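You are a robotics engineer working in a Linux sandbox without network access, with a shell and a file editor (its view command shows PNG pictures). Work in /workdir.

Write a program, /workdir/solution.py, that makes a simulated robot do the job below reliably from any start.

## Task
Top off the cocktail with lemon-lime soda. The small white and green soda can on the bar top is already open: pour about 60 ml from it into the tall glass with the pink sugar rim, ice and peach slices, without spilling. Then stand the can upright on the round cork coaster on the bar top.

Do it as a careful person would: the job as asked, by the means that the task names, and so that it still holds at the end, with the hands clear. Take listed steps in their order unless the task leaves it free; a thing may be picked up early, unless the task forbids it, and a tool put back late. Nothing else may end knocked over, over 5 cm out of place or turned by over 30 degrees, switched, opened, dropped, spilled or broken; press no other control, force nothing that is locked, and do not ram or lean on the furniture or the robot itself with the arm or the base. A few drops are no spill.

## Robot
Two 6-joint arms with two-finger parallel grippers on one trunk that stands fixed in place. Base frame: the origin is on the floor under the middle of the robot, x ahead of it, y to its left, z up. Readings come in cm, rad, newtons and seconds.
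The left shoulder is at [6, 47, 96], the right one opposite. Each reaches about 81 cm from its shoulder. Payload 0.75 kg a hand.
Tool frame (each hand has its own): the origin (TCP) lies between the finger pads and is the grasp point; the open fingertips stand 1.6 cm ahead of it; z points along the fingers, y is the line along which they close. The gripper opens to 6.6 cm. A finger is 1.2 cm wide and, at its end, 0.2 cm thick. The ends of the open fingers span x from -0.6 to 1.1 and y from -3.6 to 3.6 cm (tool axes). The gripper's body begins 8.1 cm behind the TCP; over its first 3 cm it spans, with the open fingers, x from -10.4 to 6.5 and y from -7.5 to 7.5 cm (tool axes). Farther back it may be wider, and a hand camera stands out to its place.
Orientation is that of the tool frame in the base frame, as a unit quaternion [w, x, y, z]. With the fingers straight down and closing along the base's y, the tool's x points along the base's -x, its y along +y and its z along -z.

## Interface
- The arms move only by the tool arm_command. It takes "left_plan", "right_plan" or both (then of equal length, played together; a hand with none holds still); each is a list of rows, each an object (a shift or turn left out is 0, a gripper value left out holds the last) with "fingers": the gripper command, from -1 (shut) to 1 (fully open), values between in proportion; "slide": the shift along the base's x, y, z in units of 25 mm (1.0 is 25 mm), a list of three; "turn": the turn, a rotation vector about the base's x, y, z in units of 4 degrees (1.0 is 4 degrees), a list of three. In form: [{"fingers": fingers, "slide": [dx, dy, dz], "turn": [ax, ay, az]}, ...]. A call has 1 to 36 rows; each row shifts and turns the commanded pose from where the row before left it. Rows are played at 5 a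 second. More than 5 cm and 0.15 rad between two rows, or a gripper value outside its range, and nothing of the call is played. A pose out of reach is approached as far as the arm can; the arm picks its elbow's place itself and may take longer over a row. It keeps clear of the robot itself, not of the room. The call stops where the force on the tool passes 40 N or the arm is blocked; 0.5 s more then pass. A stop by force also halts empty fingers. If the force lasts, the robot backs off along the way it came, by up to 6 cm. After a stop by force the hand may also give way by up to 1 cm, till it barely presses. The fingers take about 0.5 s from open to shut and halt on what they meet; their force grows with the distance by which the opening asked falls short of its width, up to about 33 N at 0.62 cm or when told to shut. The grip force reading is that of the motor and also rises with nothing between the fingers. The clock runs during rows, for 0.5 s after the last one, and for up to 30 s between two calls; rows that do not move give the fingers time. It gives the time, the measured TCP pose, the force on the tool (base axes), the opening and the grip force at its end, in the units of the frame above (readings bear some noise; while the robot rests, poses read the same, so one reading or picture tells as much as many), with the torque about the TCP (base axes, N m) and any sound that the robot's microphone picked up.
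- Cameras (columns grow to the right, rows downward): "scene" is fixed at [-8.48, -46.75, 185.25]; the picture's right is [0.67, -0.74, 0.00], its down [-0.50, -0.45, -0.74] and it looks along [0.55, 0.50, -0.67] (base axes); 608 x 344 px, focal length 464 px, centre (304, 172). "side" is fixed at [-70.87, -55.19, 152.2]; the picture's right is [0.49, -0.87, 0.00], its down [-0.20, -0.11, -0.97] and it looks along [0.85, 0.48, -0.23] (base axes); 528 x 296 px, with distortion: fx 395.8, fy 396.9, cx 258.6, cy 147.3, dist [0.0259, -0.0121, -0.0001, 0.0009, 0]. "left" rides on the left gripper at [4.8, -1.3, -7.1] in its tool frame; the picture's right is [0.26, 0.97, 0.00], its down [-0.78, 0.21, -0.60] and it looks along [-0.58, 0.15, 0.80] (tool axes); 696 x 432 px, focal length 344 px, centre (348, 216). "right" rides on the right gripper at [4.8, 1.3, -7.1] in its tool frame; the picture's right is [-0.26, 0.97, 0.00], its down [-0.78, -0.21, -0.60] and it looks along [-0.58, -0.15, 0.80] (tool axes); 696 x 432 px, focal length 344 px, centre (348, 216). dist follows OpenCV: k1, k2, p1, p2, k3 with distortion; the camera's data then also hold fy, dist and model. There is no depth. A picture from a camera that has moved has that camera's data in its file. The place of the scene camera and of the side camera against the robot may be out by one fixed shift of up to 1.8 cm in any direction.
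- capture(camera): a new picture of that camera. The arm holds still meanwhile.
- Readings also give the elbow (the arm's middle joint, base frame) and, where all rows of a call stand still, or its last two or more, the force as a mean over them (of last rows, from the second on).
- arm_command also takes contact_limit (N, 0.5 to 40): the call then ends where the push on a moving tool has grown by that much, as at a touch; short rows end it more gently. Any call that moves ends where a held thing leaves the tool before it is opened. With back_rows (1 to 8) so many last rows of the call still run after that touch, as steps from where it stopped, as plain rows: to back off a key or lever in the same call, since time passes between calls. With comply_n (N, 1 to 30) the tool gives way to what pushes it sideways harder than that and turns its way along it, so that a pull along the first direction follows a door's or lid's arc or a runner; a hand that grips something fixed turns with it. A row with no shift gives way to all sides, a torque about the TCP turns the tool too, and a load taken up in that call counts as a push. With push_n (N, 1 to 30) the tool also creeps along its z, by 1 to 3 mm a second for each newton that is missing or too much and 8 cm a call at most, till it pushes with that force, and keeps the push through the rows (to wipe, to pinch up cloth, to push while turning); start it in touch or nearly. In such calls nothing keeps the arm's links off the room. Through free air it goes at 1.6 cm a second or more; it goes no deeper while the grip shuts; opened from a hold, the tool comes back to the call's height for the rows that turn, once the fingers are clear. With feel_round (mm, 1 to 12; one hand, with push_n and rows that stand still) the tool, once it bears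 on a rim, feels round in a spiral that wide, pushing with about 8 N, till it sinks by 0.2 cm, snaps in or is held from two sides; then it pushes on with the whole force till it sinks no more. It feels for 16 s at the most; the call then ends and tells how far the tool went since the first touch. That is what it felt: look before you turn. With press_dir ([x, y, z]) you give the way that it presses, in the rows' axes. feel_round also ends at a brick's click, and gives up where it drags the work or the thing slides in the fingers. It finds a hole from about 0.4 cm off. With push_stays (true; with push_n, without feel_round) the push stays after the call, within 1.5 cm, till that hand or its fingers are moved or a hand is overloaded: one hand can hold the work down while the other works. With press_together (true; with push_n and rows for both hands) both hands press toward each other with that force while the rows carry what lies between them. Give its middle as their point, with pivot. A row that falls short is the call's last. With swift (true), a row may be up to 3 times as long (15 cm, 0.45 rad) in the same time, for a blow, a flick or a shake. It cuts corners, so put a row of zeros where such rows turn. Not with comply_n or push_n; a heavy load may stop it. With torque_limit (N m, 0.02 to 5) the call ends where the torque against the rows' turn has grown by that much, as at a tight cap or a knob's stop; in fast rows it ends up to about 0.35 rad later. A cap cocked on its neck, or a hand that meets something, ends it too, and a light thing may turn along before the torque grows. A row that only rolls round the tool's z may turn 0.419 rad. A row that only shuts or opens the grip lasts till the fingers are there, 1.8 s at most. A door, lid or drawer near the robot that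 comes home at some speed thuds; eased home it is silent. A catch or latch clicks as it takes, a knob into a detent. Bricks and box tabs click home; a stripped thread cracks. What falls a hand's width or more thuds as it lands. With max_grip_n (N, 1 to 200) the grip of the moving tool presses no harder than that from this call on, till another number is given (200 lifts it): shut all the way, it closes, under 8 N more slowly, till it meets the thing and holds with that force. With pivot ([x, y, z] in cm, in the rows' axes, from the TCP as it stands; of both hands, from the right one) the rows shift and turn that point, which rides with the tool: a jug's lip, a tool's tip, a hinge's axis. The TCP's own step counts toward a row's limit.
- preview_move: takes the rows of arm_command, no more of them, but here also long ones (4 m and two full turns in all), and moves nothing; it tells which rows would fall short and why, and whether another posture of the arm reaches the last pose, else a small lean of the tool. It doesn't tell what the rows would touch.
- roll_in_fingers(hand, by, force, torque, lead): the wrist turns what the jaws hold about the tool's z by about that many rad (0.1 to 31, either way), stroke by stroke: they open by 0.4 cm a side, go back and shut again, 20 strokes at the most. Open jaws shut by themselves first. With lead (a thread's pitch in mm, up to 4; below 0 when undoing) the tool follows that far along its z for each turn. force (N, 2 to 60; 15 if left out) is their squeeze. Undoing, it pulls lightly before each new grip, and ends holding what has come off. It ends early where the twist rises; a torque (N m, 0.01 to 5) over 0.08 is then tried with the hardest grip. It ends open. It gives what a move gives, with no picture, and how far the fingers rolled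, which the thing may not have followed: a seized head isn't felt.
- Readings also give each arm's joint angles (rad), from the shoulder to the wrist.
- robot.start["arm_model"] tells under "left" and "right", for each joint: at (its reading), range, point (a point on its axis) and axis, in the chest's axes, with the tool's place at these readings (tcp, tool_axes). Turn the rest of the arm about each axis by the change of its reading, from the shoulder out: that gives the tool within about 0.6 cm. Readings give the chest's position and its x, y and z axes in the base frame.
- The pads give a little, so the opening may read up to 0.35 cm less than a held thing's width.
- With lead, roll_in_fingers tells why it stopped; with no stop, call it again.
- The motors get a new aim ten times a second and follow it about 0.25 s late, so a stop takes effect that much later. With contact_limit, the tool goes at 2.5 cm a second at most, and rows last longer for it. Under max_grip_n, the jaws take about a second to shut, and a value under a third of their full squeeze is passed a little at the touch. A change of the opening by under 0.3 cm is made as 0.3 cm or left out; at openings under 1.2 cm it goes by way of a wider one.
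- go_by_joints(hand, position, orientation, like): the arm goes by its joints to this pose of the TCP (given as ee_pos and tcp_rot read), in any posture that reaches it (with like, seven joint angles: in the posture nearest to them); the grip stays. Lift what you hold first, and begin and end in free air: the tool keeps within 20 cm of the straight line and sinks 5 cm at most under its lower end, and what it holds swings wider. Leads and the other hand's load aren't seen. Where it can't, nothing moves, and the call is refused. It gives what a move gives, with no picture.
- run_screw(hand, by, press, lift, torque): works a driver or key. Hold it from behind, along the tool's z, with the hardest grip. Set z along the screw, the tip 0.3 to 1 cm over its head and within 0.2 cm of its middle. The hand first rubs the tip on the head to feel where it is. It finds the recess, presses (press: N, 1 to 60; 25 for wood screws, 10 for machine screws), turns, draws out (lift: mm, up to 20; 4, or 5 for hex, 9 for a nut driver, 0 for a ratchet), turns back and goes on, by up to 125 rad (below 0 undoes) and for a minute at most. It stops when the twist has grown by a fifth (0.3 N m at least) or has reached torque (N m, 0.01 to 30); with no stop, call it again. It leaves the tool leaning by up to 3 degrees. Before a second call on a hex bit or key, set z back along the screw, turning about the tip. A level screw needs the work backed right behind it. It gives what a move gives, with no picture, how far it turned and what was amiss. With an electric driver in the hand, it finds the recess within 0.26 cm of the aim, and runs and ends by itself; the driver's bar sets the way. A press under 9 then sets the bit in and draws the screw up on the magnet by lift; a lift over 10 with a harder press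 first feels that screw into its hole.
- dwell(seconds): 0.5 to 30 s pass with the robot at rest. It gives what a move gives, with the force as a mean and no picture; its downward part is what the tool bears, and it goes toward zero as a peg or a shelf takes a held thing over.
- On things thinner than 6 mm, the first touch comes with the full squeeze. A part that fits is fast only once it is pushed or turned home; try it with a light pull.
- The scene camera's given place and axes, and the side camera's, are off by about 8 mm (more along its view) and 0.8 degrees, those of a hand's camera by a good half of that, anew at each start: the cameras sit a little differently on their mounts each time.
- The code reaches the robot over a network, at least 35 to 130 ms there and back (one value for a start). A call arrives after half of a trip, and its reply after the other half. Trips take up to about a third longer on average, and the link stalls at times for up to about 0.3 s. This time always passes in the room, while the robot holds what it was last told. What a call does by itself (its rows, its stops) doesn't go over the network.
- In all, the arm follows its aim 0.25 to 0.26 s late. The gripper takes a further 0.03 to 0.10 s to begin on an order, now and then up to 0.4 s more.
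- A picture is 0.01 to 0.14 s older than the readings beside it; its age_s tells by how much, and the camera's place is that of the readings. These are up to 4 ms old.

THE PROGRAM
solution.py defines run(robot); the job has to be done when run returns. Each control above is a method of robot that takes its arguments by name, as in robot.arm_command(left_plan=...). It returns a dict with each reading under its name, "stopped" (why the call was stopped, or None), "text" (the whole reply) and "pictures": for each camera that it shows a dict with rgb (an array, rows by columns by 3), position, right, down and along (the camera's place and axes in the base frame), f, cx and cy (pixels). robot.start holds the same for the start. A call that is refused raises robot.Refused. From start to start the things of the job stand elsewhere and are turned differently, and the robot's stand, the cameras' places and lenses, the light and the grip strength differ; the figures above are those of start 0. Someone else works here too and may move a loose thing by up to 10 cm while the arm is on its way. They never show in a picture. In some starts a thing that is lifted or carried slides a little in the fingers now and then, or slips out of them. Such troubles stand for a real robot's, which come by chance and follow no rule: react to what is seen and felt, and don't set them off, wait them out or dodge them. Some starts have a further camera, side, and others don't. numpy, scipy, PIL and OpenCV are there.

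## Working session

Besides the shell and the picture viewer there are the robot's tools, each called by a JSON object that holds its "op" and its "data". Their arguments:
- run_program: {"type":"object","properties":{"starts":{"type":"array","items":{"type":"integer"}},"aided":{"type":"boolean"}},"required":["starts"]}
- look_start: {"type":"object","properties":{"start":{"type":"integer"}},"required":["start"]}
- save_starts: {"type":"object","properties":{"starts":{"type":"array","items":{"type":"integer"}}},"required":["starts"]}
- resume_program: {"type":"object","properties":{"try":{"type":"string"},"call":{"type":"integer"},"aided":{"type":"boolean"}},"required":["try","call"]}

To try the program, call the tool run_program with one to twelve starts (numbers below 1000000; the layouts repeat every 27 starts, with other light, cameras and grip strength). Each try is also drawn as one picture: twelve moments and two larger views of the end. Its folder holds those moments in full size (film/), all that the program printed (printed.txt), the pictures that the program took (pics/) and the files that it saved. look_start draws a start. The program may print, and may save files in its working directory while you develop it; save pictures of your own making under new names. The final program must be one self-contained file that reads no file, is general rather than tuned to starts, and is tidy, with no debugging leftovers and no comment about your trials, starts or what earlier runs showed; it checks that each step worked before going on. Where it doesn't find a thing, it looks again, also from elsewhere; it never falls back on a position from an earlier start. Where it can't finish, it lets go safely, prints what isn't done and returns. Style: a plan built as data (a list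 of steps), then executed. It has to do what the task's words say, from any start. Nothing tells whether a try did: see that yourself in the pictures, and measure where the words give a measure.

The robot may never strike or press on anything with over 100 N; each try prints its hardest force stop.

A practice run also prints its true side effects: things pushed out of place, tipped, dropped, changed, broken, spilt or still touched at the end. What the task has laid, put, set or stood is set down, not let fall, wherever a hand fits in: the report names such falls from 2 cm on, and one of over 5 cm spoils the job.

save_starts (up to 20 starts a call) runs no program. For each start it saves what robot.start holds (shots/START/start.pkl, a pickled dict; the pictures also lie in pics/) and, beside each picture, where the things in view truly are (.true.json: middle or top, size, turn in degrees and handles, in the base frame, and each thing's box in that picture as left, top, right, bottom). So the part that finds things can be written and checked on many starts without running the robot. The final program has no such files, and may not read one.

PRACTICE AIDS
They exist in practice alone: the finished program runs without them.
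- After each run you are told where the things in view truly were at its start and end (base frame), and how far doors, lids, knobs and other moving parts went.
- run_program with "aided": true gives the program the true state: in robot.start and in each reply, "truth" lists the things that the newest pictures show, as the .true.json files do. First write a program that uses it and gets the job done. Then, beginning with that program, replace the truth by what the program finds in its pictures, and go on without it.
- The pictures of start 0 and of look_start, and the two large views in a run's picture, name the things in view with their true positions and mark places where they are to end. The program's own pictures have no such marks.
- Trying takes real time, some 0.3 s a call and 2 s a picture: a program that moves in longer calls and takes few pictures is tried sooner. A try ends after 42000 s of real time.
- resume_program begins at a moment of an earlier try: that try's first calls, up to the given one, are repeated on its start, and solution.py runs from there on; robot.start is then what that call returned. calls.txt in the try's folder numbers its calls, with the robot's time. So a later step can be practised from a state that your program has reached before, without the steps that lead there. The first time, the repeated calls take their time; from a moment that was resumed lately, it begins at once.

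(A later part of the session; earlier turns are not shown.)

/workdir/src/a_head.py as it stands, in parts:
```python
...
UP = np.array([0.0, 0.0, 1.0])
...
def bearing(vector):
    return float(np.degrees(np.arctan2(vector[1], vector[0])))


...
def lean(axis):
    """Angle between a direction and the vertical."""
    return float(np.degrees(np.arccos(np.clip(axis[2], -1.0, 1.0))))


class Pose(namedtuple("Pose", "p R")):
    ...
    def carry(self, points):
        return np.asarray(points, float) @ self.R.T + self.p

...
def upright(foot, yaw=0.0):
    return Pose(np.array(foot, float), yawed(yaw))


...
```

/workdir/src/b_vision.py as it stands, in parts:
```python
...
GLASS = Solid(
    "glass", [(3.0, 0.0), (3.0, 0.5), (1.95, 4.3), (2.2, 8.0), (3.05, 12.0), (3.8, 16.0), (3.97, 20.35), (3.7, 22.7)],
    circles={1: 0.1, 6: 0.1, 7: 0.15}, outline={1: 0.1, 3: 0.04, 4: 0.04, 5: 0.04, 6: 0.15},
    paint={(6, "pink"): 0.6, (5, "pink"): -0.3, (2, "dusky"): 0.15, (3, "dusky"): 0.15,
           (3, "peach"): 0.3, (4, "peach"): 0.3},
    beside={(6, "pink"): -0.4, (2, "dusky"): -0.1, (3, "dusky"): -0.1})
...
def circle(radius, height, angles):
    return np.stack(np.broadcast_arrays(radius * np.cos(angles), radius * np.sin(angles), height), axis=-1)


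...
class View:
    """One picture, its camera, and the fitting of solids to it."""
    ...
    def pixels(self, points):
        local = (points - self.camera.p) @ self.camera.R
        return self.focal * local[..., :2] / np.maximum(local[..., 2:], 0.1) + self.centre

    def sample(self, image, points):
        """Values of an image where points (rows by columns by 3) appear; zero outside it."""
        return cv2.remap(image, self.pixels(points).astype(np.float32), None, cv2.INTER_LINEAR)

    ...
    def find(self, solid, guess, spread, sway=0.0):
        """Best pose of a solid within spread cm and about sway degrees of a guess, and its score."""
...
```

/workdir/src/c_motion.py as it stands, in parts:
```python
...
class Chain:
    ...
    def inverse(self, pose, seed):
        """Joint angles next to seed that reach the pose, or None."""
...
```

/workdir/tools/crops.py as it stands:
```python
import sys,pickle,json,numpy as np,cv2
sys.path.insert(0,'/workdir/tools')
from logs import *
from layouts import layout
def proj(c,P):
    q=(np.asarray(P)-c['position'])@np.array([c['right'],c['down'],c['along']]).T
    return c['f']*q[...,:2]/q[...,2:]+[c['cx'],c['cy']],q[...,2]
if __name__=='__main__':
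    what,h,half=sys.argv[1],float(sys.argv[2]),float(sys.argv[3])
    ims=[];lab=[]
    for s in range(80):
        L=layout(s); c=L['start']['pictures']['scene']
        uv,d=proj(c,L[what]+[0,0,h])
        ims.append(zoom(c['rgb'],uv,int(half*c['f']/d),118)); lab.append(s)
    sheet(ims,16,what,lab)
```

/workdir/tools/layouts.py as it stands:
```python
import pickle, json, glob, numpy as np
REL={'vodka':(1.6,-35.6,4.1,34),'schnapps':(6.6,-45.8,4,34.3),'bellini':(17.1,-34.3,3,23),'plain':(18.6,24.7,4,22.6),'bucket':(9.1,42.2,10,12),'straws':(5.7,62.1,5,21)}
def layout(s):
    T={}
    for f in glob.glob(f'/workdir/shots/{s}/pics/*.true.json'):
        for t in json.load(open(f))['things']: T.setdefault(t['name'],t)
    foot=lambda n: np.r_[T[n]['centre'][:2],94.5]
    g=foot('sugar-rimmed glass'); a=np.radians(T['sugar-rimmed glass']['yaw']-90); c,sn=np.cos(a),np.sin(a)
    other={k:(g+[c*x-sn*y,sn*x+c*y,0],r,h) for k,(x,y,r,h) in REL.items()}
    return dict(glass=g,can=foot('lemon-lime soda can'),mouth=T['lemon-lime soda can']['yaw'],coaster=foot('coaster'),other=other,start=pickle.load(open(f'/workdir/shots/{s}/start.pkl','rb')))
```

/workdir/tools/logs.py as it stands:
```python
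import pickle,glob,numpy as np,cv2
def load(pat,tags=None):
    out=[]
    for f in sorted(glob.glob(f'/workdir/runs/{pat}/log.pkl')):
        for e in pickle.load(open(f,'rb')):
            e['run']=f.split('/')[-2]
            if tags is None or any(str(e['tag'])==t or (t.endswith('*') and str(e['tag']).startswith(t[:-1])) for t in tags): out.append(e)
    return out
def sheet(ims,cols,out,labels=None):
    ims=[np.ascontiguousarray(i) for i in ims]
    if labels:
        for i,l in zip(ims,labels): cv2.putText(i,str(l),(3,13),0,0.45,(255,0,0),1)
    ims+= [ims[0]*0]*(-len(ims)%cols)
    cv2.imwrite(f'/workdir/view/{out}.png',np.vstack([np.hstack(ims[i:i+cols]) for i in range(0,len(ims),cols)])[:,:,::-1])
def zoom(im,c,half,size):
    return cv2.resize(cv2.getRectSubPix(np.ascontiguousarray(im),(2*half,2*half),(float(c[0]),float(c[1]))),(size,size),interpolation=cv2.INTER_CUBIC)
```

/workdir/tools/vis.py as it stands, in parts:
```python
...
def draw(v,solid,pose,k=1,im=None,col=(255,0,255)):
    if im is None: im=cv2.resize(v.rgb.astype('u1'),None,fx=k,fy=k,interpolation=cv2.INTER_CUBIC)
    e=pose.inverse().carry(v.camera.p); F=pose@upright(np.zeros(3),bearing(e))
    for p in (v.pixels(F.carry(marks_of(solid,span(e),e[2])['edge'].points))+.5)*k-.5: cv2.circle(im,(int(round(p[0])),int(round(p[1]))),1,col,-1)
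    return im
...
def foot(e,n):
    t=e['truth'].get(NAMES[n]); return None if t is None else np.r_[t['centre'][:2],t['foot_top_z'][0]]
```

```bash
cd /workdir && cat src/d_job.py && cat src/dev_log.py && cat exp/e8.py
```

```text
# ---------------------------------------------------------------- the job

AMOUNT = 60.0
RIM = 22.6                              # height of the glass
LIP = np.array([2.5, 0.0, 9.9])         # where the soda leaves the can, in the can's frame
GRIP_HEIGHT = 5.3
POUR_PITCH, TURN_PITCH = 30.0, 48.0     # dip of the fingers in a grasp to pour, and to turn the can
MOUTH_ASIDE = 78.0                      # turn from the fingers' heading to the mouth, for pouring
FOUND = {"can": 0.62, "glass": 0.6, "coaster": 0.5}   # least score of a true find

# The lip's way over the glass: tilt of the can, distance before the middle, height over the rim.
POUR_WAY = np.array([(0, 10.5, 5.0), (14, 6.0, 5.6), (25, 2.2, 6.3), (32, 1.5, 6.2), (40, 1.2, 5.6),
                     (50, 1.0, 4.9), (60, 1.0, 4.3), (75, 1.0, 4.0)])

# A viewpoint: turn from the arm's own direction, distance, and dip of the line of sight.
LID_VIEWS = [(0, 24, 48), (0, 27, 42), (0, 31, 36), (25, 27, 42), (-25, 27, 42), (0, 36, 32)]
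GLASS_VIEWS = [(0, 32, 5), (-15, 33, 5), (0, 36, 5), (0, 40, 5), (0, 44, 5), (0, 48, 5)]
COASTER_VIEWS = [(0, 29, 32), (0, 34, 30), (20, 32, 32), (-20, 32, 32), (0, 40, 28), (0, 46, 26)]


class Job:
    """What is known of the bar, and the actions and checks that the plan is made of."""

    def __init__(self, robot):
        self.robot = robot
        self.hand, self.eye = Arm(robot, "right"), Arm(robot, "left")
        self.places = {}      # foot of each thing, as the scene camera maps it
        self.can = None       # pose of the standing can as the pouring hand sees it, x to its mouth
        self.towards = None   # heading of the pour
        self.poured = 0.0

    # ---- looking

    def view(self, arm):
        picture = self.robot.capture(camera=arm.name)["pictures"][arm.name]
        return View(picture, arm.pose.R @ arm.mount)

    def where(self, solid, arm):
        return self.places[solid.name] + arm.offset

    def columns(self, arm, can=True):
        columns = [Column(self.where(GLASS, arm), 4.0, RIM + 2.0)] if "glass" in self.places else []
        if can and self.hand.held is None and "can" in self.places:
            columns.append(Column(self.where(CAN, arm), 2.9, 10.0))
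        return columns

    def survey(self, solids):
        """Map what the scene camera shows of the solids; returns those."""
        view, shown = View(self.robot.capture(camera="scene")["pictures"]["scene"]), []
        for solid in solids:
            known = solid.name in self.places
            pose, score = view.find(solid, upright(self.places[solid.name] if known else WORK_MIDDLE),
                                    (13, 13, 0) if known else WORK_SPREAD)
            if score > FOUND[solid.name]:
                self.places[solid.name] = pose.p
                shown.append(solid)
        return shown

    def travel(self, arm, goal):
        path = arm.route(goal, self.columns(arm))
        if path is None:
            raise Failed("the %s arm has no clear way" % arm.name)
        arm.follow(path)

    def face(self, arm, target, viewpoints, angle):
        """Go to the first clear viewpoint; the target then lies angle degrees off the fingers' line."""
        for turn, distance, dip in viewpoints:
            pose = hand_pose(target, arm.radial(target) - arm.inward * turn, dip + angle)
            pose = pose.shifted(-pose.R @ (LENS + distance * pitched(-angle) @ UP))
            path = arm.route(pose, self.columns(arm))
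            if path and arm.clearance(arm.chain.trace(path, arm.q)[-1:], self.columns(arm)) > 6.0:
                arm.follow(path)
                arm.settle(1.0, 2)
                return
        raise Failed("the %s arm has no clear viewpoint" % arm.name)

    def sight(self, arm, solid, height, viewpoints, angle):
        """Find a thing from close by, and with it the arm's offset from the map."""
        for first in range(3):
            self.face(arm, self.where(solid, arm) + height * UP, viewpoints[first:], angle)
            view = self.view(arm)
            mapped = self.survey([GLASS, solid] if solid is not GLASS else [GLASS])
            pose, score = view.find(solid, upright(self.where(solid, arm)), (13, 13, 4), 4)
            if score > FOUND[solid.name] + 0.1:
                if solid in mapped or span(pose.p - self.where(solid, arm)) < 4.0:
                    arm.offset = pose.p - self.places[solid.name]
                self.places[solid.name] = pose.p - arm.offset
                return view, pose
        del self.places[solid.name]
        raise Failed("the %s is not where it was" % solid.name)

    def find_things(self):
        self.survey([GLASS, CAN, COASTER])
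        self.hand, self.eye = sorted((self.hand, self.eye), key=lambda arm: max(map(arm.reach, self.places.values())))

    # ---- taking and leaving the can

    def read_lid(self):
        for first in range(3):
            view, pose = self.sight(self.hand, CAN, 7.0, LID_VIEWS[first:], 28)
            self.can, lead = view.mouth(pose)
            if lead > 0.08:
                return
        raise Failed("the can's mouth cannot be made out")

    def grasp_pose(self, azimuth, pitch, back):
        """Tool pose for a grasp of the standing can, back cm before it."""
        level = self.can @ upright(np.zeros(3), -bearing(self.can.R[:, 0]))
        return level @ hand_pose(GRIP_HEIGHT * UP + (0.5 - back) * heading(azimuth), azimuth, pitch)

    def free_azimuths(self, pitch):
        """Headings from which the can may be grasped with room to spare."""
        arm, free = self.hand, []
        for turn in range(-20, 71, 5):
            azimuth = arm.radial(self.can.p) - arm.inward * turn
            before, grasp = (self.grasp_pose(azimuth, pitch, back) for back in (9.0, 0.0))
            seed = arm.chain.trace(arm.arc(arm.aim, before.shifted(10 * UP), 6, 15), arm.q)
            track = seed and arm.chain.trace([before.shifted(5 * UP), before, grasp, grasp.shifted(3 * UP)], seed[-1])
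            if track and arm.clearance(track, self.columns(arm, can=False)) > 3.0 and (pitch > 40 or abs(turn) >= 20):
                free.append(azimuth)
        if not free:
            raise Failed("there is no room to grasp the can")
        return np.array(free)

    def grasp(self, azimuth, pitch):
        """Close in on the can, looking at every stop, and shut the fingers on it."""
        arm = self.hand
        self.travel(arm, self.grasp_pose(azimuth, pitch, 9.5).shifted(8 * UP))
        for back, raised, allowed in ((9.5, 2.5, 4.5), (5.5, 0.0, 2.0), (4.0, 0.0, 1.0)):
            arm.move(self.grasp_pose(azimuth, pitch, back).shifted(raised * UP))
            arm.settle(0.3 + 0.2 * raised)
            view = self.view(arm)
            if raised:
                error, score = view.mount_error(arm.pose)
                if score > 0.55:
                    arm.mount = arm.mount - error
                    view.camera = view.camera.shifted(-arm.pose.R @ error)
            seen, score = view.find(CAN, self.can, (5, 5, 3) if raised else (3, 3, 1.5), 4 if raised else 2)
            if score < 0.85 or span(seen.p - self.can.p) > allowed:
                self.back_off(9.5 - back)
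                raise Failed("the can is not where it was")
            arm.offset = arm.offset + seen.p - self.can.p
            self.can = seen
        arm.move(self.grasp_pose(azimuth, pitch, 0.0), 0.7)
        arm.settle()
        arm.grip(-1)
        if arm.opening < LEAST_GRIP:
            self.let_go()
            raise Failed("the fingers missed the can")
        held = arm.pose.inverse() @ self.can
        arm.held = held.shifted([0.0, -held.carry(GRIP_HEIGHT * UP)[1], 0.0])

    def back_off(self, distance):
        arm = self.hand
        arm.move(arm.aim.shifted(-distance * heading(bearing(arm.aim.R[:, 2])) + UP), 1.0)
        arm.move(arm.aim.shifted(8 * UP))

    def let_go(self):
        arm = self.hand
        if arm.held is not None:
            self.can, arm.held = arm.pose @ arm.held, None
            self.places["can"] = np.r_[(self.can.p - arm.offset)[:2], BAR]
        arm.grip(1)
        self.back_off(8.0)

    def turn_can(self, angle):
        """Turn the can where it stands, by as much of the angle as one grasp allows."""
        arm, free = self.hand, self.free_azimuths(TURN_PITCH)
        angle = np.clip(angle, -np.ptp(free), np.ptp(free))
        middle = np.clip(arm.radial(self.can.p) - arm.inward * 25, free.min() + abs(angle) / 2, free.max() - abs(angle) / 2)
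        self.grasp(middle - angle / 2, TURN_PITCH)
        arm.move(arm.aim.shifted(2.5 * UP), 0.7)
        lifted = arm.aim @ arm.held
        arm.follow([lifted @ upright(np.zeros(3), turn) @ arm.held.inverse()
                    for turn in np.linspace(0.0, angle, int(abs(angle) / 3) + 2)[1:]])
        arm.move(arm.aim.shifted(-1.2 * UP), 0.5)
        arm.touch_down(5.0)
        self.let_go()

    def take_for_pouring(self):
        arm = self.hand
        for _ in range(4):
            self.read_lid()
            wanted = bearing(self.can.R[:, 0]) - arm.inward * MOUTH_ASIDE
            free = self.free_azimuths(POUR_PITCH)
            nearest = free[np.abs(wrap(free - wanted)).argmin()]
            if abs(wrap(nearest - wanted)) <= 10:
                self.grasp(nearest, POUR_PITCH)
                arm.move(arm.aim.shifted(6 * UP), 0.8)
                return
            easiest = free[np.abs(free - arm.radial(self.can.p) + arm.inward * 35).argmin()]
            self.turn_can(wrap(easiest - wanted))

    # ---- pouring

    def pouring_pose(self, tilt):
        """Tool pose that puts the can's lip on its way over the glass."""
        before, height = (np.interp(tilt, POUR_WAY[:, 0], POUR_WAY[:, k]) for k in (1, 2))
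        lip = self.where(GLASS, self.hand) + (RIM + height) * UP - before * heading(self.towards)
        axes = yawed(self.towards) @ pitched(tilt)
        return Pose(lip - axes @ LIP, axes) @ self.hand.held.inverse()

    def choose_heading(self):
        """Pick a heading of the pour in which the arm can go through the whole tilt."""
        arm = self.hand
        for turn in (35, 25, 45, 15, 55, 5, -10):
            self.towards = arm.radial(self.where(GLASS, arm)) + arm.inward * (MOUTH_ASIDE - turn)
            way = [self.pouring_pose(tilt) for tilt in range(0, 86, 5)]
            path = arm.route(way[0], self.columns(arm))
            if path and arm.chain.trace(path + way + [pose.shifted(2 * UP) for pose in way[::-1]], arm.q):
                return
        raise Failed("the arm cannot tilt the can over the glass")

    def observe(self, solid, pose, spread, sway):
        """Look at a standing thing and the held can together, and correct the hand's offset."""
        view, arm = self.view(self.eye), self.hand
        seen, score = view.find(solid, pose, (1, 1, 1), 1)
        if score < FOUND[solid.name]:
            raise Failed("the %s is not where it was" % solid.name)
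        felt = arm.pose @ arm.held
        can, score = view.find(CAN, seen @ felt.shifted(-self.where(solid, arm)), spread, sway)
        can = seen.inverse() @ can
        return view, seen, can, score


# ---- development only
import pickle as _pk, traceback as _tb
np.set_printoptions(precision=2, suppress=True, linewidth=160)
_N={'can':'lemon-lime soda can','glass':'sugar-rimmed glass','coaster':'coaster'}
class Spy:
    def __init__(s, robot):
        s._r = robot; s.start = robot.start; s.Refused = robot.Refused; s.log = []; s.tag = ''; s.last = robot.start; s.n = 0; s.notes = {}
        s.truth = {t['name']: t for t in robot.start.get('truth', [])}; s.now={}; s.out=open('dev.txt','w')
    def say(s,*a): print(s.n,*a,file=s.out,flush=True)
    def __getattr__(s, name):
        f = getattr(s._r, name)
        def call(**k):
            o = f(**k); s.n += 1
            if name == 'capture':
                s.now = {t['name']: t for t in o.get('truth', []) if t['name'] in _N.values()}
                s.truth.update(s.now)
                s.log.append(dict(tag=s.tag, n=s.n, cam=k['camera'], pic=o['pictures'][k['camera']], truth=s.now, notes=dict(s.notes), fits=[],
                                  read={a: b for a, b in s.last.items() if a not in ('pictures', 'text', 'truth', 'arm_model')}))
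            elif 'clock' in o:
                s.last = o
                odd = [l for l in o['text'].split('\n') if not l.startswith(('left', 'right', 'chest', 'clock'))]
                if odd or o['stopped']: s.say('  CALL', o['stopped'], odd)
            return o
        return call
    def save(s): _pk.dump(s.log, open('log.pkl', 'wb'))
    def true(s,n):
        t=s.now.get(_N[n]); return None if t is None else np.array(t['centre'])
def instrument(spy):
    def tagged(cls,name):
        f=getattr(cls,name)
        def g(self,*a,**k):
            old=spy.tag; spy.tag=name; spy.say('>',name,*[round(float(x),1) for x in a if isinstance(x,(int,float))])
            try: return f(self,*a,**k)
            except Failed as e: spy.say('  FAILED',name,e); raise
            finally: spy.tag=old
        setattr(cls,name,g)
    for n in ('find_things','search','read_lid','grasp','turn_can','let_go','line_up','pour','stand_on_coaster','clear_hands','can_on_coaster','set_down_anywhere'):
        if hasattr(Job,n): tagged(Job,n)
    init=View.__init__
    def i(self,*a):
        init(self,*a); self.entry=spy.log[-1]
    View.__init__=i
    find=View.find
    def f(self,solid,guess,spread,sway=0.):
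        p,sc=find(self,solid,guess,spread,sway); T=self.entry['truth'].get(_N[solid.name]); t=T and np.array(T['centre']); mid=p.carry(UP*solid.profile[-1][1]/2)
        self.entry['fits'].append((solid.name,tuple(p),sc,tuple(guess),spread,sway,tuple(self.camera)))
        spy.say('  ',self.entry['cam'],solid.name,'%.2f'%sc,'moved',p.p-guess.p,'lean %.0f'%lean(p.R[:,2]),*([] if t is None else ['err',mid-t,'tilt',T['tilt']])); return p,sc
    View.find=f
    mouth=View.mouth
    def m(self,can):
        p,lead=mouth(self,can); spy.say('   mouth %.0f lead %.2f'%(bearing(p.R[:,0]),lead),self.entry['truth'].get(_N['can'],{}).get('yaw')); return p,lead
    View.mouth=m
    me=View.mount_error
    def e(self,tool):
        r=me(self,tool); spy.say('   mount',r[0],'%.2f'%r[1]); return r
    View.mount_error=e
    td=Arm.touch_down
    def t(self,deepest):
        z=self.aim.p[2]; l=self.pose.p[2]-z
        try: td(self,deepest)
        finally: spy.say('   touch sank %.1f lag %.2f -> %.2f'%(z-self.aim.p[2],l,self.pose.p[2]-self.aim.p[2]),spy.last[self.name+'_contact_force'])
    Arm.touch_down=t
    gr=Arm.grip
    def g(self,x):
        gr(self,x); spy.say('   grip',x,self.opening,self.pose.p-self.aim.p)
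    Arm.grip=g
def checkpoint(j,name,**more):
    r=j.robot; j.robot=j.hand.robot=j.eye.robot=None
    def plain(x):
        if isinstance(x,Pose): return ('POSE',x.p,x.R)
        if isinstance(x,(Job,Arm,Chain)): return ('OBJ',type(x).__name__,{k:plain(v) for k,v in x.__dict__.items()})
        return x
    _pk.dump((plain(j),{k:plain(v) for k,v in more.items()}),open(name+'.ck','wb')); j.robot=j.hand.robot=j.eye.robot=r; print('checkpoint',name,'after call',r.n)
def restore(robot,path):
    def real(x):
        if isinstance(x,tuple) and len(x) and isinstance(x[0],str) and x[0]=='POSE': return Pose(x[1],x[2])
        if isinstance(x,tuple) and len(x) and isinstance(x[0],str) and x[0]=='OBJ':
            o=object.__new__(globals()[x[1]]); o.__dict__.update({k:real(v) for k,v in x[2].items()}); return o
        return x
    j,more=_pk.load(open(path,'rb')); j=real(j); j.robot=j.hand.robot=j.eye.robot=robot; return j,{k:real(v) for k,v in more.items()}
def truth_fix(robot,j):
    A=j.hand; felt=A.pose@A.held; mid=4.95*UP; t=robot.true('can'); g=robot.true('glass')
    if t is not None and g is not None: A.offset=felt.carry(mid)-(t-g+11.3*UP)-j.places['glass']
def stage(robot):
    j=Job(robot); j.find_things(); A=j.hand
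    for _ in range(3):
        try: j.take_for_pouring(); break
        except Failed as e: print(e)
    j.choose_heading(); j.travel(A,j.pouring_pose(0)); A.settle()
    robot.tag='eye'
    view,G=j.sight(j.eye,GLASS,15.5,GLASS_VIEWS,36)
    j.face(j.eye,G.p+15.5*UP,GLASS_VIEWS,36)
    G,sc=j.view(j.eye).find(GLASS,upright(G.p),(4,4,3),4)
    return j,G
def step(robot,j,G,last,tilt,rate=1.5,wait=1.0):
    A=j.hand; robot.tag='p%d'%tilt
    A.follow([j.pouring_pose(t) for t in np.linspace(last,tilt,int((tilt-last)/rate)+2)[1:]])
    if tilt<31: A.settle()
    elif wait: robot.dwell(seconds=wait)
    robot.notes=dict(felt=tuple(A.pose@A.held),G=j.where(GLASS,A),towards=j.towards,tilt=tilt)
    j.view(j.eye); truth_fix(robot,j)
def run(robot):
    robot=Spy(robot); instrument(robot)
    try:
        j,G=stage(robot); A=j.hand; last=0
        for tilt in [0,0,14,25,30]: step(robot,j,G,last,tilt); last=tilt
        checkpoint(j,'staged',G=G)
        for tilt in [34,38,42,45,48,51,54,57,60,63,66,69]: step(robot,j,G,last,tilt,wait=0.0); last=tilt
        robot.tag='back'
        A.follow([j.pouring_pose(t) for t in np.linspace(last,0,25)[1:]]); j.view(j.eye); robot.capture(camera='scene')
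    except Exception: _tb.print_exc()
    finally: robot.save()
```

```bash
cd /workdir && ls; ls runs; cat tools/vis.py; cat tools/t_glass.py; cat runs/013_start17/printed.txt; cat runs/013_start17/dev.txt | tail -30
```

```text
exp
mk.sh
pics
runs
shots
solution.py
src
start0
tools
view
003_start1
004_start1
005_start1
006_start1
007_start1
007_start5
008_start0
008_start1
008_start3
008_start8
009_start1
009_start12
009_start17
009_start22
009_start4
009_start6
012_start1
012_start17
013_start17
013_start3
013_start4
013_start8
import sys,time; sys.path.insert(0,'/workdir/tools')
from crops import *
exec(open('/workdir/src/a_head.py').read()); exec(open('/workdir/src/b_vision.py').read())
np.set_printoptions(precision=2,suppress=True,linewidth=200)
NAMES={'can':'lemon-lime soda can','glass':'sugar-rimmed glass','coaster':'coaster'}
def draw(v,solid,pose,k=1,im=None,col=(255,0,255)):
    if im is None: im=cv2.resize(v.rgb.astype('u1'),None,fx=k,fy=k,interpolation=cv2.INTER_CUBIC)
    e=pose.inverse().carry(v.camera.p); F=pose@upright(np.zeros(3),bearing(e))
    for p in (v.pixels(F.carry(marks_of(solid,span(e),e[2])['edge'].points))+.5)*k-.5: cv2.circle(im,(int(round(p[0])),int(round(p[1]))),1,col,-1)
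    return im
def readpose(e,h):
    r=e['read']; w,x,y,z=r[h+'_tcp_rot']; return Pose(np.array(r[h+'_ee_pos']),Rotation.from_quat([x,y,z,w]).as_matrix())
def foot(e,n):
    t=e['truth'].get(NAMES[n]); return None if t is None else np.r_[t['centre'][:2],t['foot_top_z'][0]]
from vis import *
ims=[];lab=[]
for run in sorted({e['run'] for e in load(sys.argv[1],['p0'])}):
    L=load(run,['p*']); out=[]
    for e in L[::2]:
        v=View(e['pic']); g=foot(e,'glass'); G,sc=v.find(GLASS,upright(g),(4,4,3),4)
        felt=Pose(*e['notes']['felt']); t=np.array(e['truth'][NAMES['can']]['centre']); 
        guess=Pose(t-g-felt.R@(4.95*UP),felt.R)
        can,s2=v.find(CAN,G@guess,(1,1,1),4); can=G.inverse()@can
        out.append(np.r_[can.carry(4.95*UP)-(t-g),lean(can.R[:,2])-e['truth'][NAMES['can']]['tilt'],sc,s2,lean(G.R[:,2]),G.carry(21.5*UP)-g-21.5*UP])
    ims.append(draw(v,CAN,G@can,1.5,draw(v,GLASS,G,1.5))[::-1,::-1][:,220:830]); lab.append(run)
    out=np.array(out); print(run,'mean',out.mean(0),'\n    sd',out.std(0))
sheet(ims,3,'a',lab)
checkpoint staged after call 42
0 > find_things
1    scene glass 0.94 moved [ 4.54 -1.94  0.  ] lean 0 err [0.14 1.26 0.05] tilt 0
1    scene can 0.71 moved [ -4.44 -19.34   0.  ] lean 0 err [-0.04  0.46  0.05] tilt 0
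1    scene coaster 0.89 moved [-19.41  19.99   0.  ] lean 0 err [-0.41  1.29  0.  ] tilt 0
1 > read_lid
4    scene glass 1.01 moved [-0.18 -0.19  0.  ] lean 0 err [-0.04  1.07  0.05] tilt 0
4    scene can 0.77 moved [-0.23  0.07  0.  ] lean 0 err [-0.27  0.53  0.05] tilt 0
4    right can 1.13 moved [ 0.84 -2.15 -0.44] lean 4 err [ 0.42 -1.31 -0.4 ] tilt 0
4    mouth 126 lead 0.20 129.0
4 > grasp 43.7 30.0
7    mount [ 0.48 -0.06  0.7 ] 0.79
7    right can 1.11 moved [-1.43  2.42 -0.42] lean 3 err [-0.86  1.05 -0.82] tilt 0
10    right can 1.27 moved [0.31 0.37 0.6 ] lean 2 err [-0.72  1.32 -0.22] tilt 0
13    right can 1.31 moved [0.11 0.12 0.04] lean 3 err [-0.68  1.41 -0.18] tilt 0
16    grip -1 5.36 [-0.01  0.   -0.09]
23    scene glass 0.57 moved [-0.04  0.1   0.  ] lean 0 err [-0.08  1.18  0.05] tilt 0
23    left glass 1.10 moved [-0.21 -1.3   0.48] lean 0 err [-0.3  -0.23  0.53] tilt 0
25    left glass 1.10 moved [0.14 0.   0.07] lean 1 err [-0.14 -0.32  0.6 ] tilt 0
```

```bash
cd /workdir && cat tools/crops.py && cat > tools/t_unwrap.py <<'E'
from vis import *
prof=np.array(GLASS.profile)
H=np.arange(2.0,20.0,0.05); ANG=np.linspace(-1.2,1.2,100)
def unwrap(v,G,img=None):
    e=G.inverse().carry(v.camera.p); F=G@upright(np.zeros(3),bearing(e))
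    r=np.interp(H,prof[:,1],prof[:,0])
    return v.sample(v.rgb if img is None else img,F.carry(circle(r[:,None],H[:,None],ANG[None,:])))
if __name__=='__main__':
  rows=[]
  for run in sys.argv[1:]:
    L=load(run,['p*','back']); L=[e for e in L if e['cam']!='scene']
    v=View(L[0]['pic']); G,sc=v.find(GLASS,upright(foot(L[0],'glass')),(4,4,3),4)
    ims=[]
    for e in L[4:]:
        u=np.ascontiguousarray(unwrap(View(e['pic']),G)[::-1].astype('u1')); cv2.putText(u,e['tag'],(2,12),0,0.45,(255,0,0)); ims.append(u)
    rows.append(np.hstack(ims))
  w=max(r.shape[1] for r in rows); im=np.vstack([np.pad(r,((0,4),(0,w-r.shape[1]),(0,0))) for r in rows])
  cv2.imwrite('/workdir/view/a.png',im[...,::-1])
E
cd tools && python t_unwrap.py 013_start17 013_start3 013_start8
```

```text
import sys,pickle,json,numpy as np,cv2
sys.path.insert(0,'/workdir/tools')
from logs import *
from layouts import layout
def proj(c,P):
    q=(np.asarray(P)-c['position'])@np.array([c['right'],c['down'],c['along']]).T
    return c['f']*q[...,:2]/q[...,2:]+[c['cx'],c['cy']],q[...,2]
if __name__=='__main__':
    what,h,half=sys.argv[1],float(sys.argv[2]),float(sys.argv[3])
    ims=[];lab=[]
    for s in range(80):
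        L=layout(s); c=L['start']['pictures']['scene']
        uv,d=proj(c,L[what]+[0,0,h])
        ims.append(zoom(c['rgb'],uv,int(half*c['f']/d),118)); lab.append(s)
    sheet(ims,16,what,lab)
```

View /workdir/view/a.png

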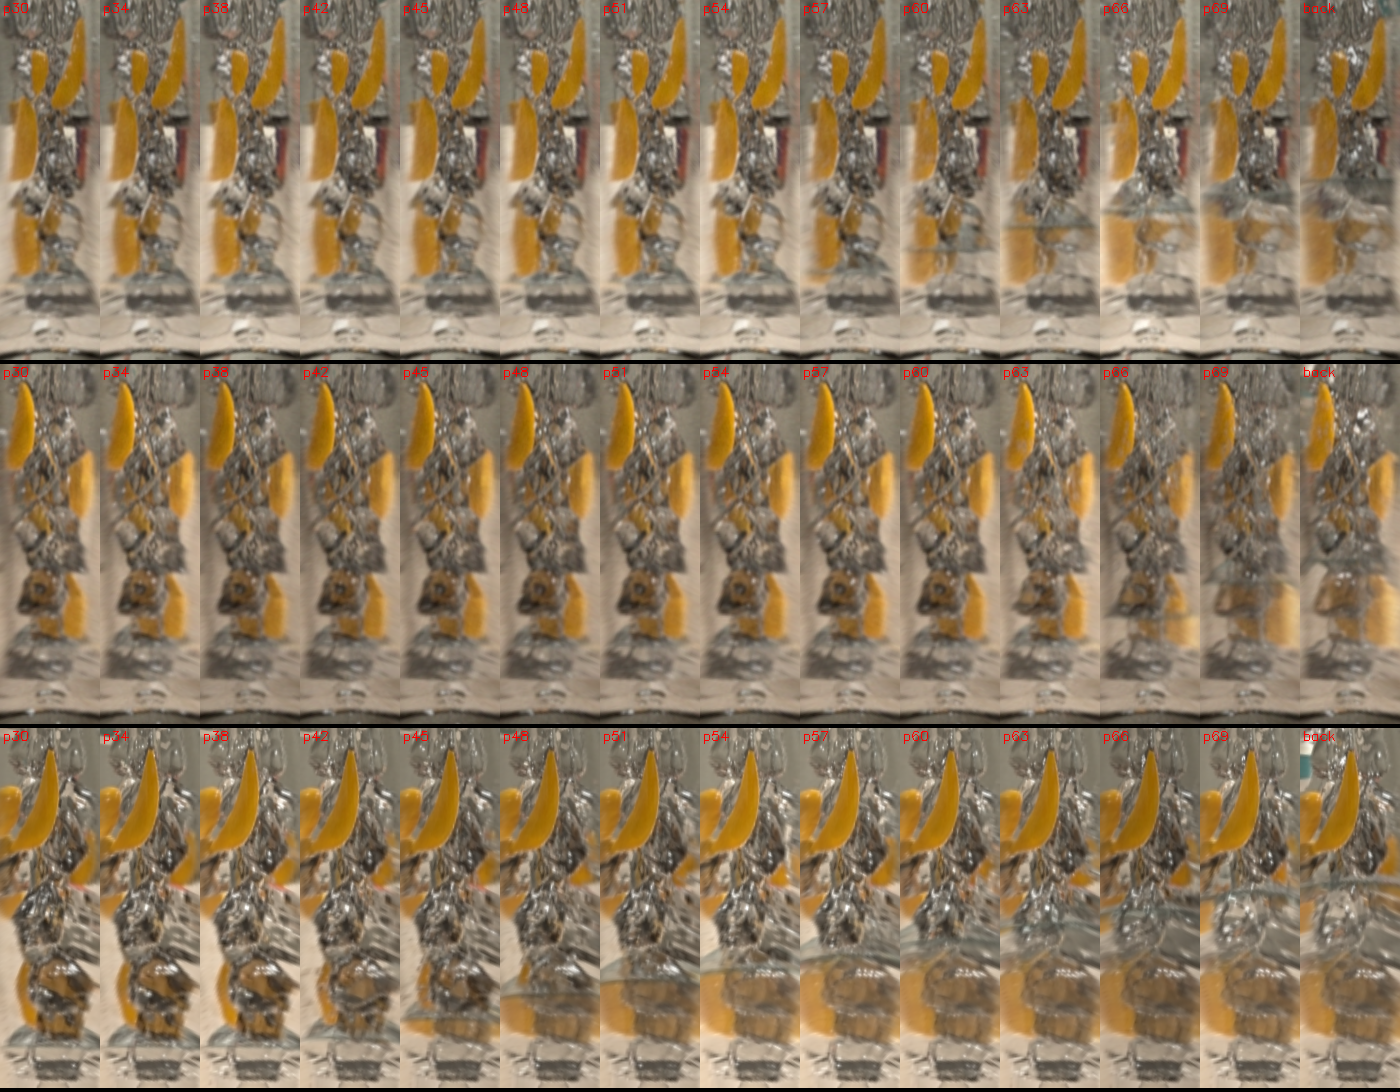

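```bash
cd /workdir && cat > tools/t_unwrap2.py <<'E'
from t_unwrap import *
rows=[]
for run in sys.argv[2:]:
    L=load(run,['p*','back']); L=[e for e in L if e['cam']!='scene']
    v=View(L[0]['pic']); G,sc=v.find(GLASS,upright(foot(L[0],'glass')),(4,4,3),4)
    ims=[]; ref=None
    for e in L[4:][-14:]:
        w=View(e['pic']); u=unwrap(w,G,cv2.GaussianBlur(w.log,(0,0),0.7))
        if ref is None: ref=u
        d=u-ref; d-=np.median(d[-100:],axis=(0,1))
        if sys.argv[1]=='rg': x=np.dstack([(d[...,0]-d[...,1])*1200]*3)+128
        elif sys.argv[1]=='abs': x=np.dstack([np.abs(d).sum(2)*300]*3)
        else: x=d*250+128
        u=np.ascontiguousarray(np.clip(x,0,255)[::-1].astype('u1')); cv2.putText(u,e['tag'],(2,12),0,0.45,(255,0,0)); ims.append(u)
    rows.append(np.hstack(ims))
w=max(r.shape[1] for r in rows); im=np.vstack([np.pad(r,((0,4),(0,w-r.shape[1]),(0,0))) for r in rows])
cv2.imwrite('/workdir/view/%s.png'%sys.argv[1],im[...,::-1])
E
cd tools && python t_unwrap2.py rg 013_start17 013_start3 013_start8; python t_unwrap2.py col 013_start17 013_start3 013_start8
```

```text
(no output)
```

View /workdir/view/rg.png

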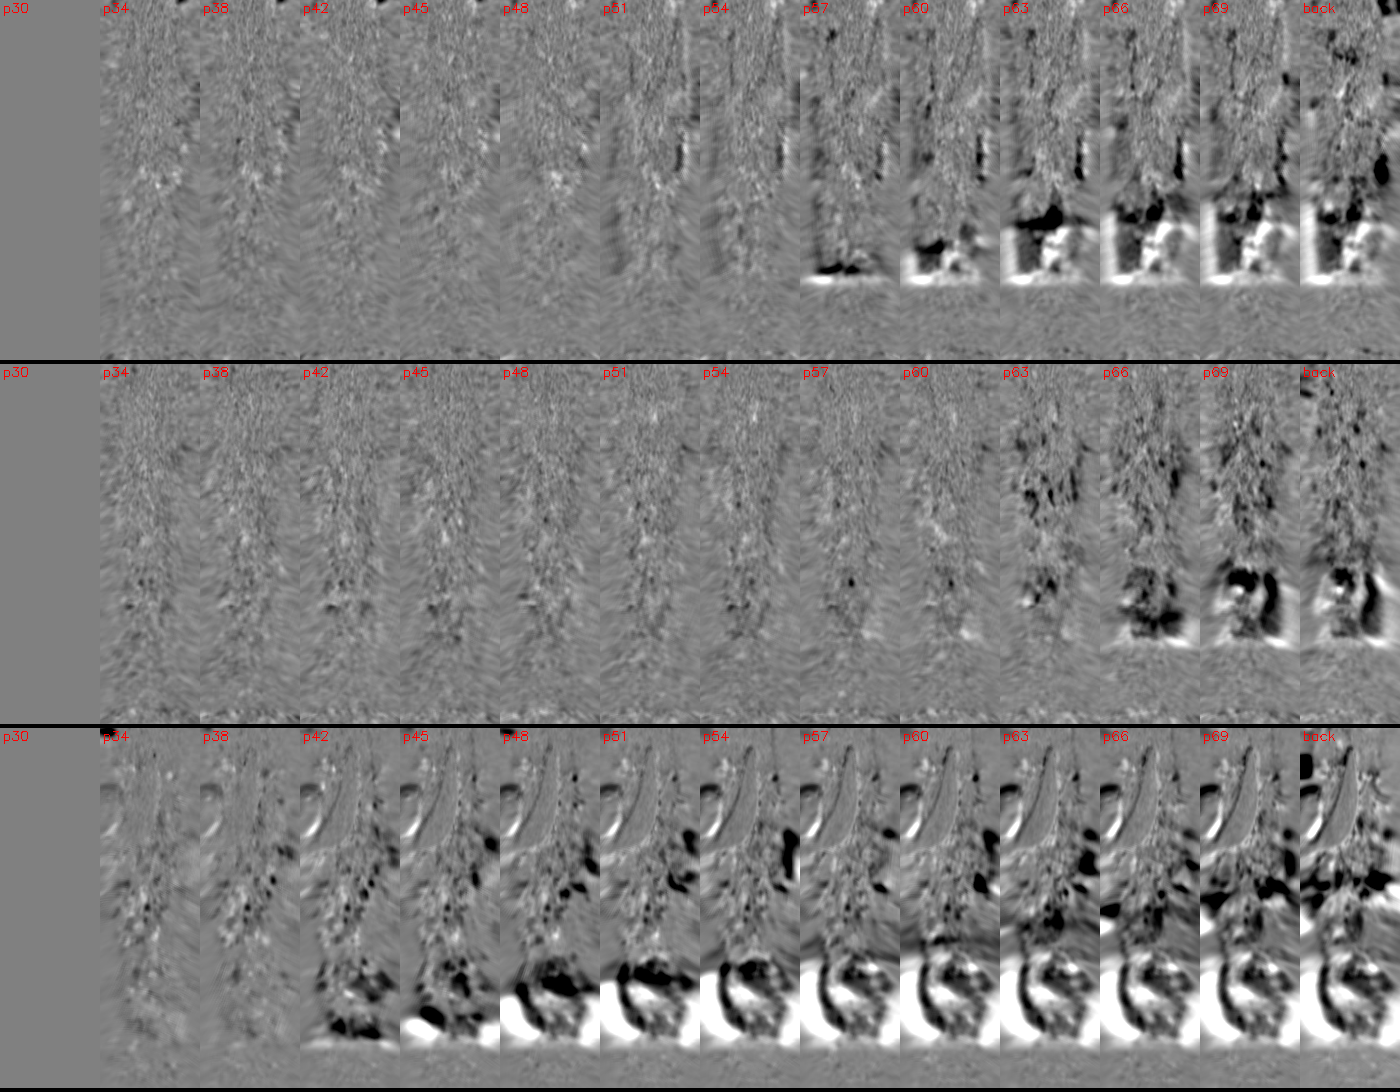

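View /workdir/view/col.png

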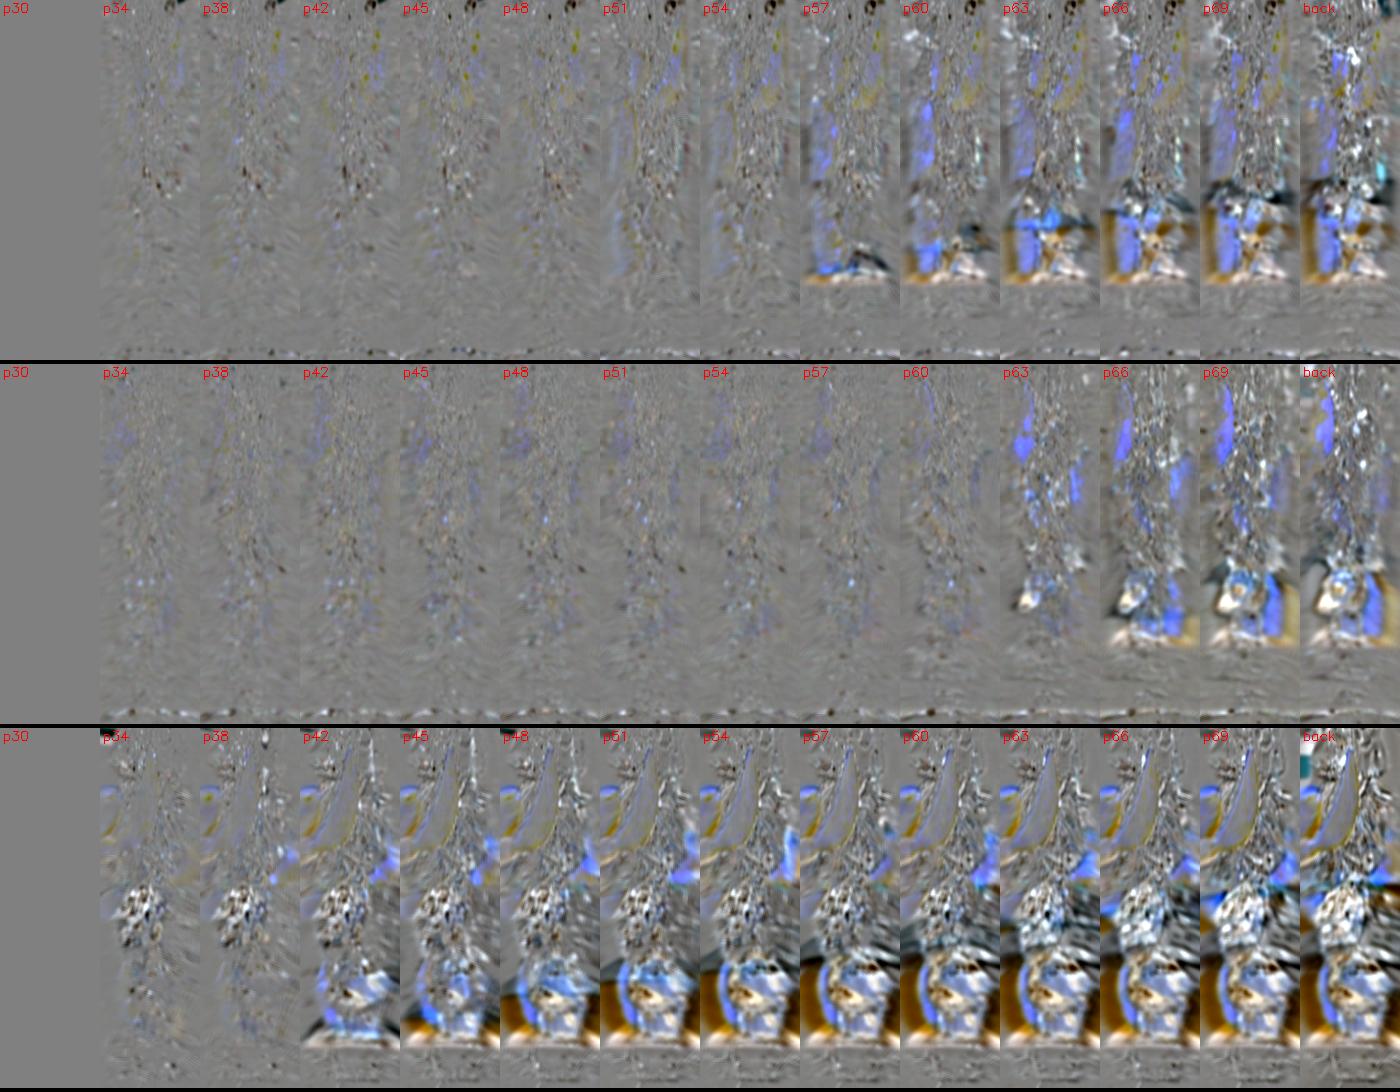

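```bash
cd /workdir && cat tools/logs.py; grep glass runs/013_start8/dev.txt | tail -4; cat > tools/t1.py <<'E'
from vis import *
ims=[]
for run in ['013_start17','013_start3','013_start8']:
    L=load(run,['p*','back']); L=[e for e in L if e['cam']!='scene']
    v=View(L[0]['pic']); g=foot(L[0],'glass'); G,sc=v.find(GLASS,upright(g),(4,4,3),4)
    print(run,sc,G.p-g,lean(G.R[:,2]),np.linalg.norm(v.camera.p-g),v.focal, v.camera.p-g)
    v=View(L[-1]['pic'])
    im=draw(v,GLASS,G,2.0); c=v.pixels(G.carry(11*UP))*2
    ims.append(np.ascontiguousarray(im[::-1,::-1][:,max(0,int(1392-c[0]-230)):][:,:460]))
cv2.imwrite('/workdir/view/a.png',np.hstack(ims)[...,::-1])
E
cd tools && python t1.py
```

```text
import pickle,glob,numpy as np,cv2
def load(pat,tags=None):
    out=[]
    for f in sorted(glob.glob(f'/workdir/runs/{pat}/log.pkl')):
        for e in pickle.load(open(f,'rb')):
            e['run']=f.split('/')[-2]
            if tags is None or any(str(e['tag'])==t or (t.endswith('*') and str(e['tag']).startswith(t[:-1])) for t in tags): out.append(e)
    return out
def sheet(ims,cols,out,labels=None):
    ims=[np.ascontiguousarray(i) for i in ims]
    if labels:
        for i,l in zip(ims,labels): cv2.putText(i,str(l),(3,13),0,0.45,(255,0,0),1)
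    ims+= [ims[0]*0]*(-len(ims)%cols)
    cv2.imwrite(f'/workdir/view/{out}.png',np.vstack([np.hstack(ims[i:i+cols]) for i in range(0,len(ims),cols)])[:,:,::-1])
def zoom(im,c,half,size):
    return cv2.resize(cv2.getRectSubPix(np.ascontiguousarray(im),(2*half,2*half),(float(c[0]),float(c[1]))),(size,size),interpolation=cv2.INTER_CUBIC)
4    scene glass 0.96 moved [ 0.05 -0.03  0.  ] lean 0 err [ 1.6  -0.71  0.05] tilt 0
23    scene glass 1.04 moved [-0.08  0.04  0.  ] lean 0 err [ 1.52 -0.67  0.05] tilt 0
23    right glass 1.05 moved [-1.56  0.22 -0.07] lean 4 err [-0.65 -0.02 -0.05] tilt 0
25    right glass 1.02 moved [2.17 2.6  0.62] lean 4 err [1.4  2.15 0.57] tilt 0
013_start17 1.0970263083759777 [-0.25 -0.08  0.55] 0.6774086789433678 36.88042434679948 343.6 [-21.57  23.68  18.28]
013_start3 1.0314886676420032 [-0.    0.24  1.15] 2.2929036026617546 36.96877736685377 343.6 [-20.89 -23.78  19.1 ]
013_start8 1.0052150142887109 [2.23 2.28 0.62] 4.348341851841898 36.89795793807565 343.6 [-21.91 -23.64  17.96]
```

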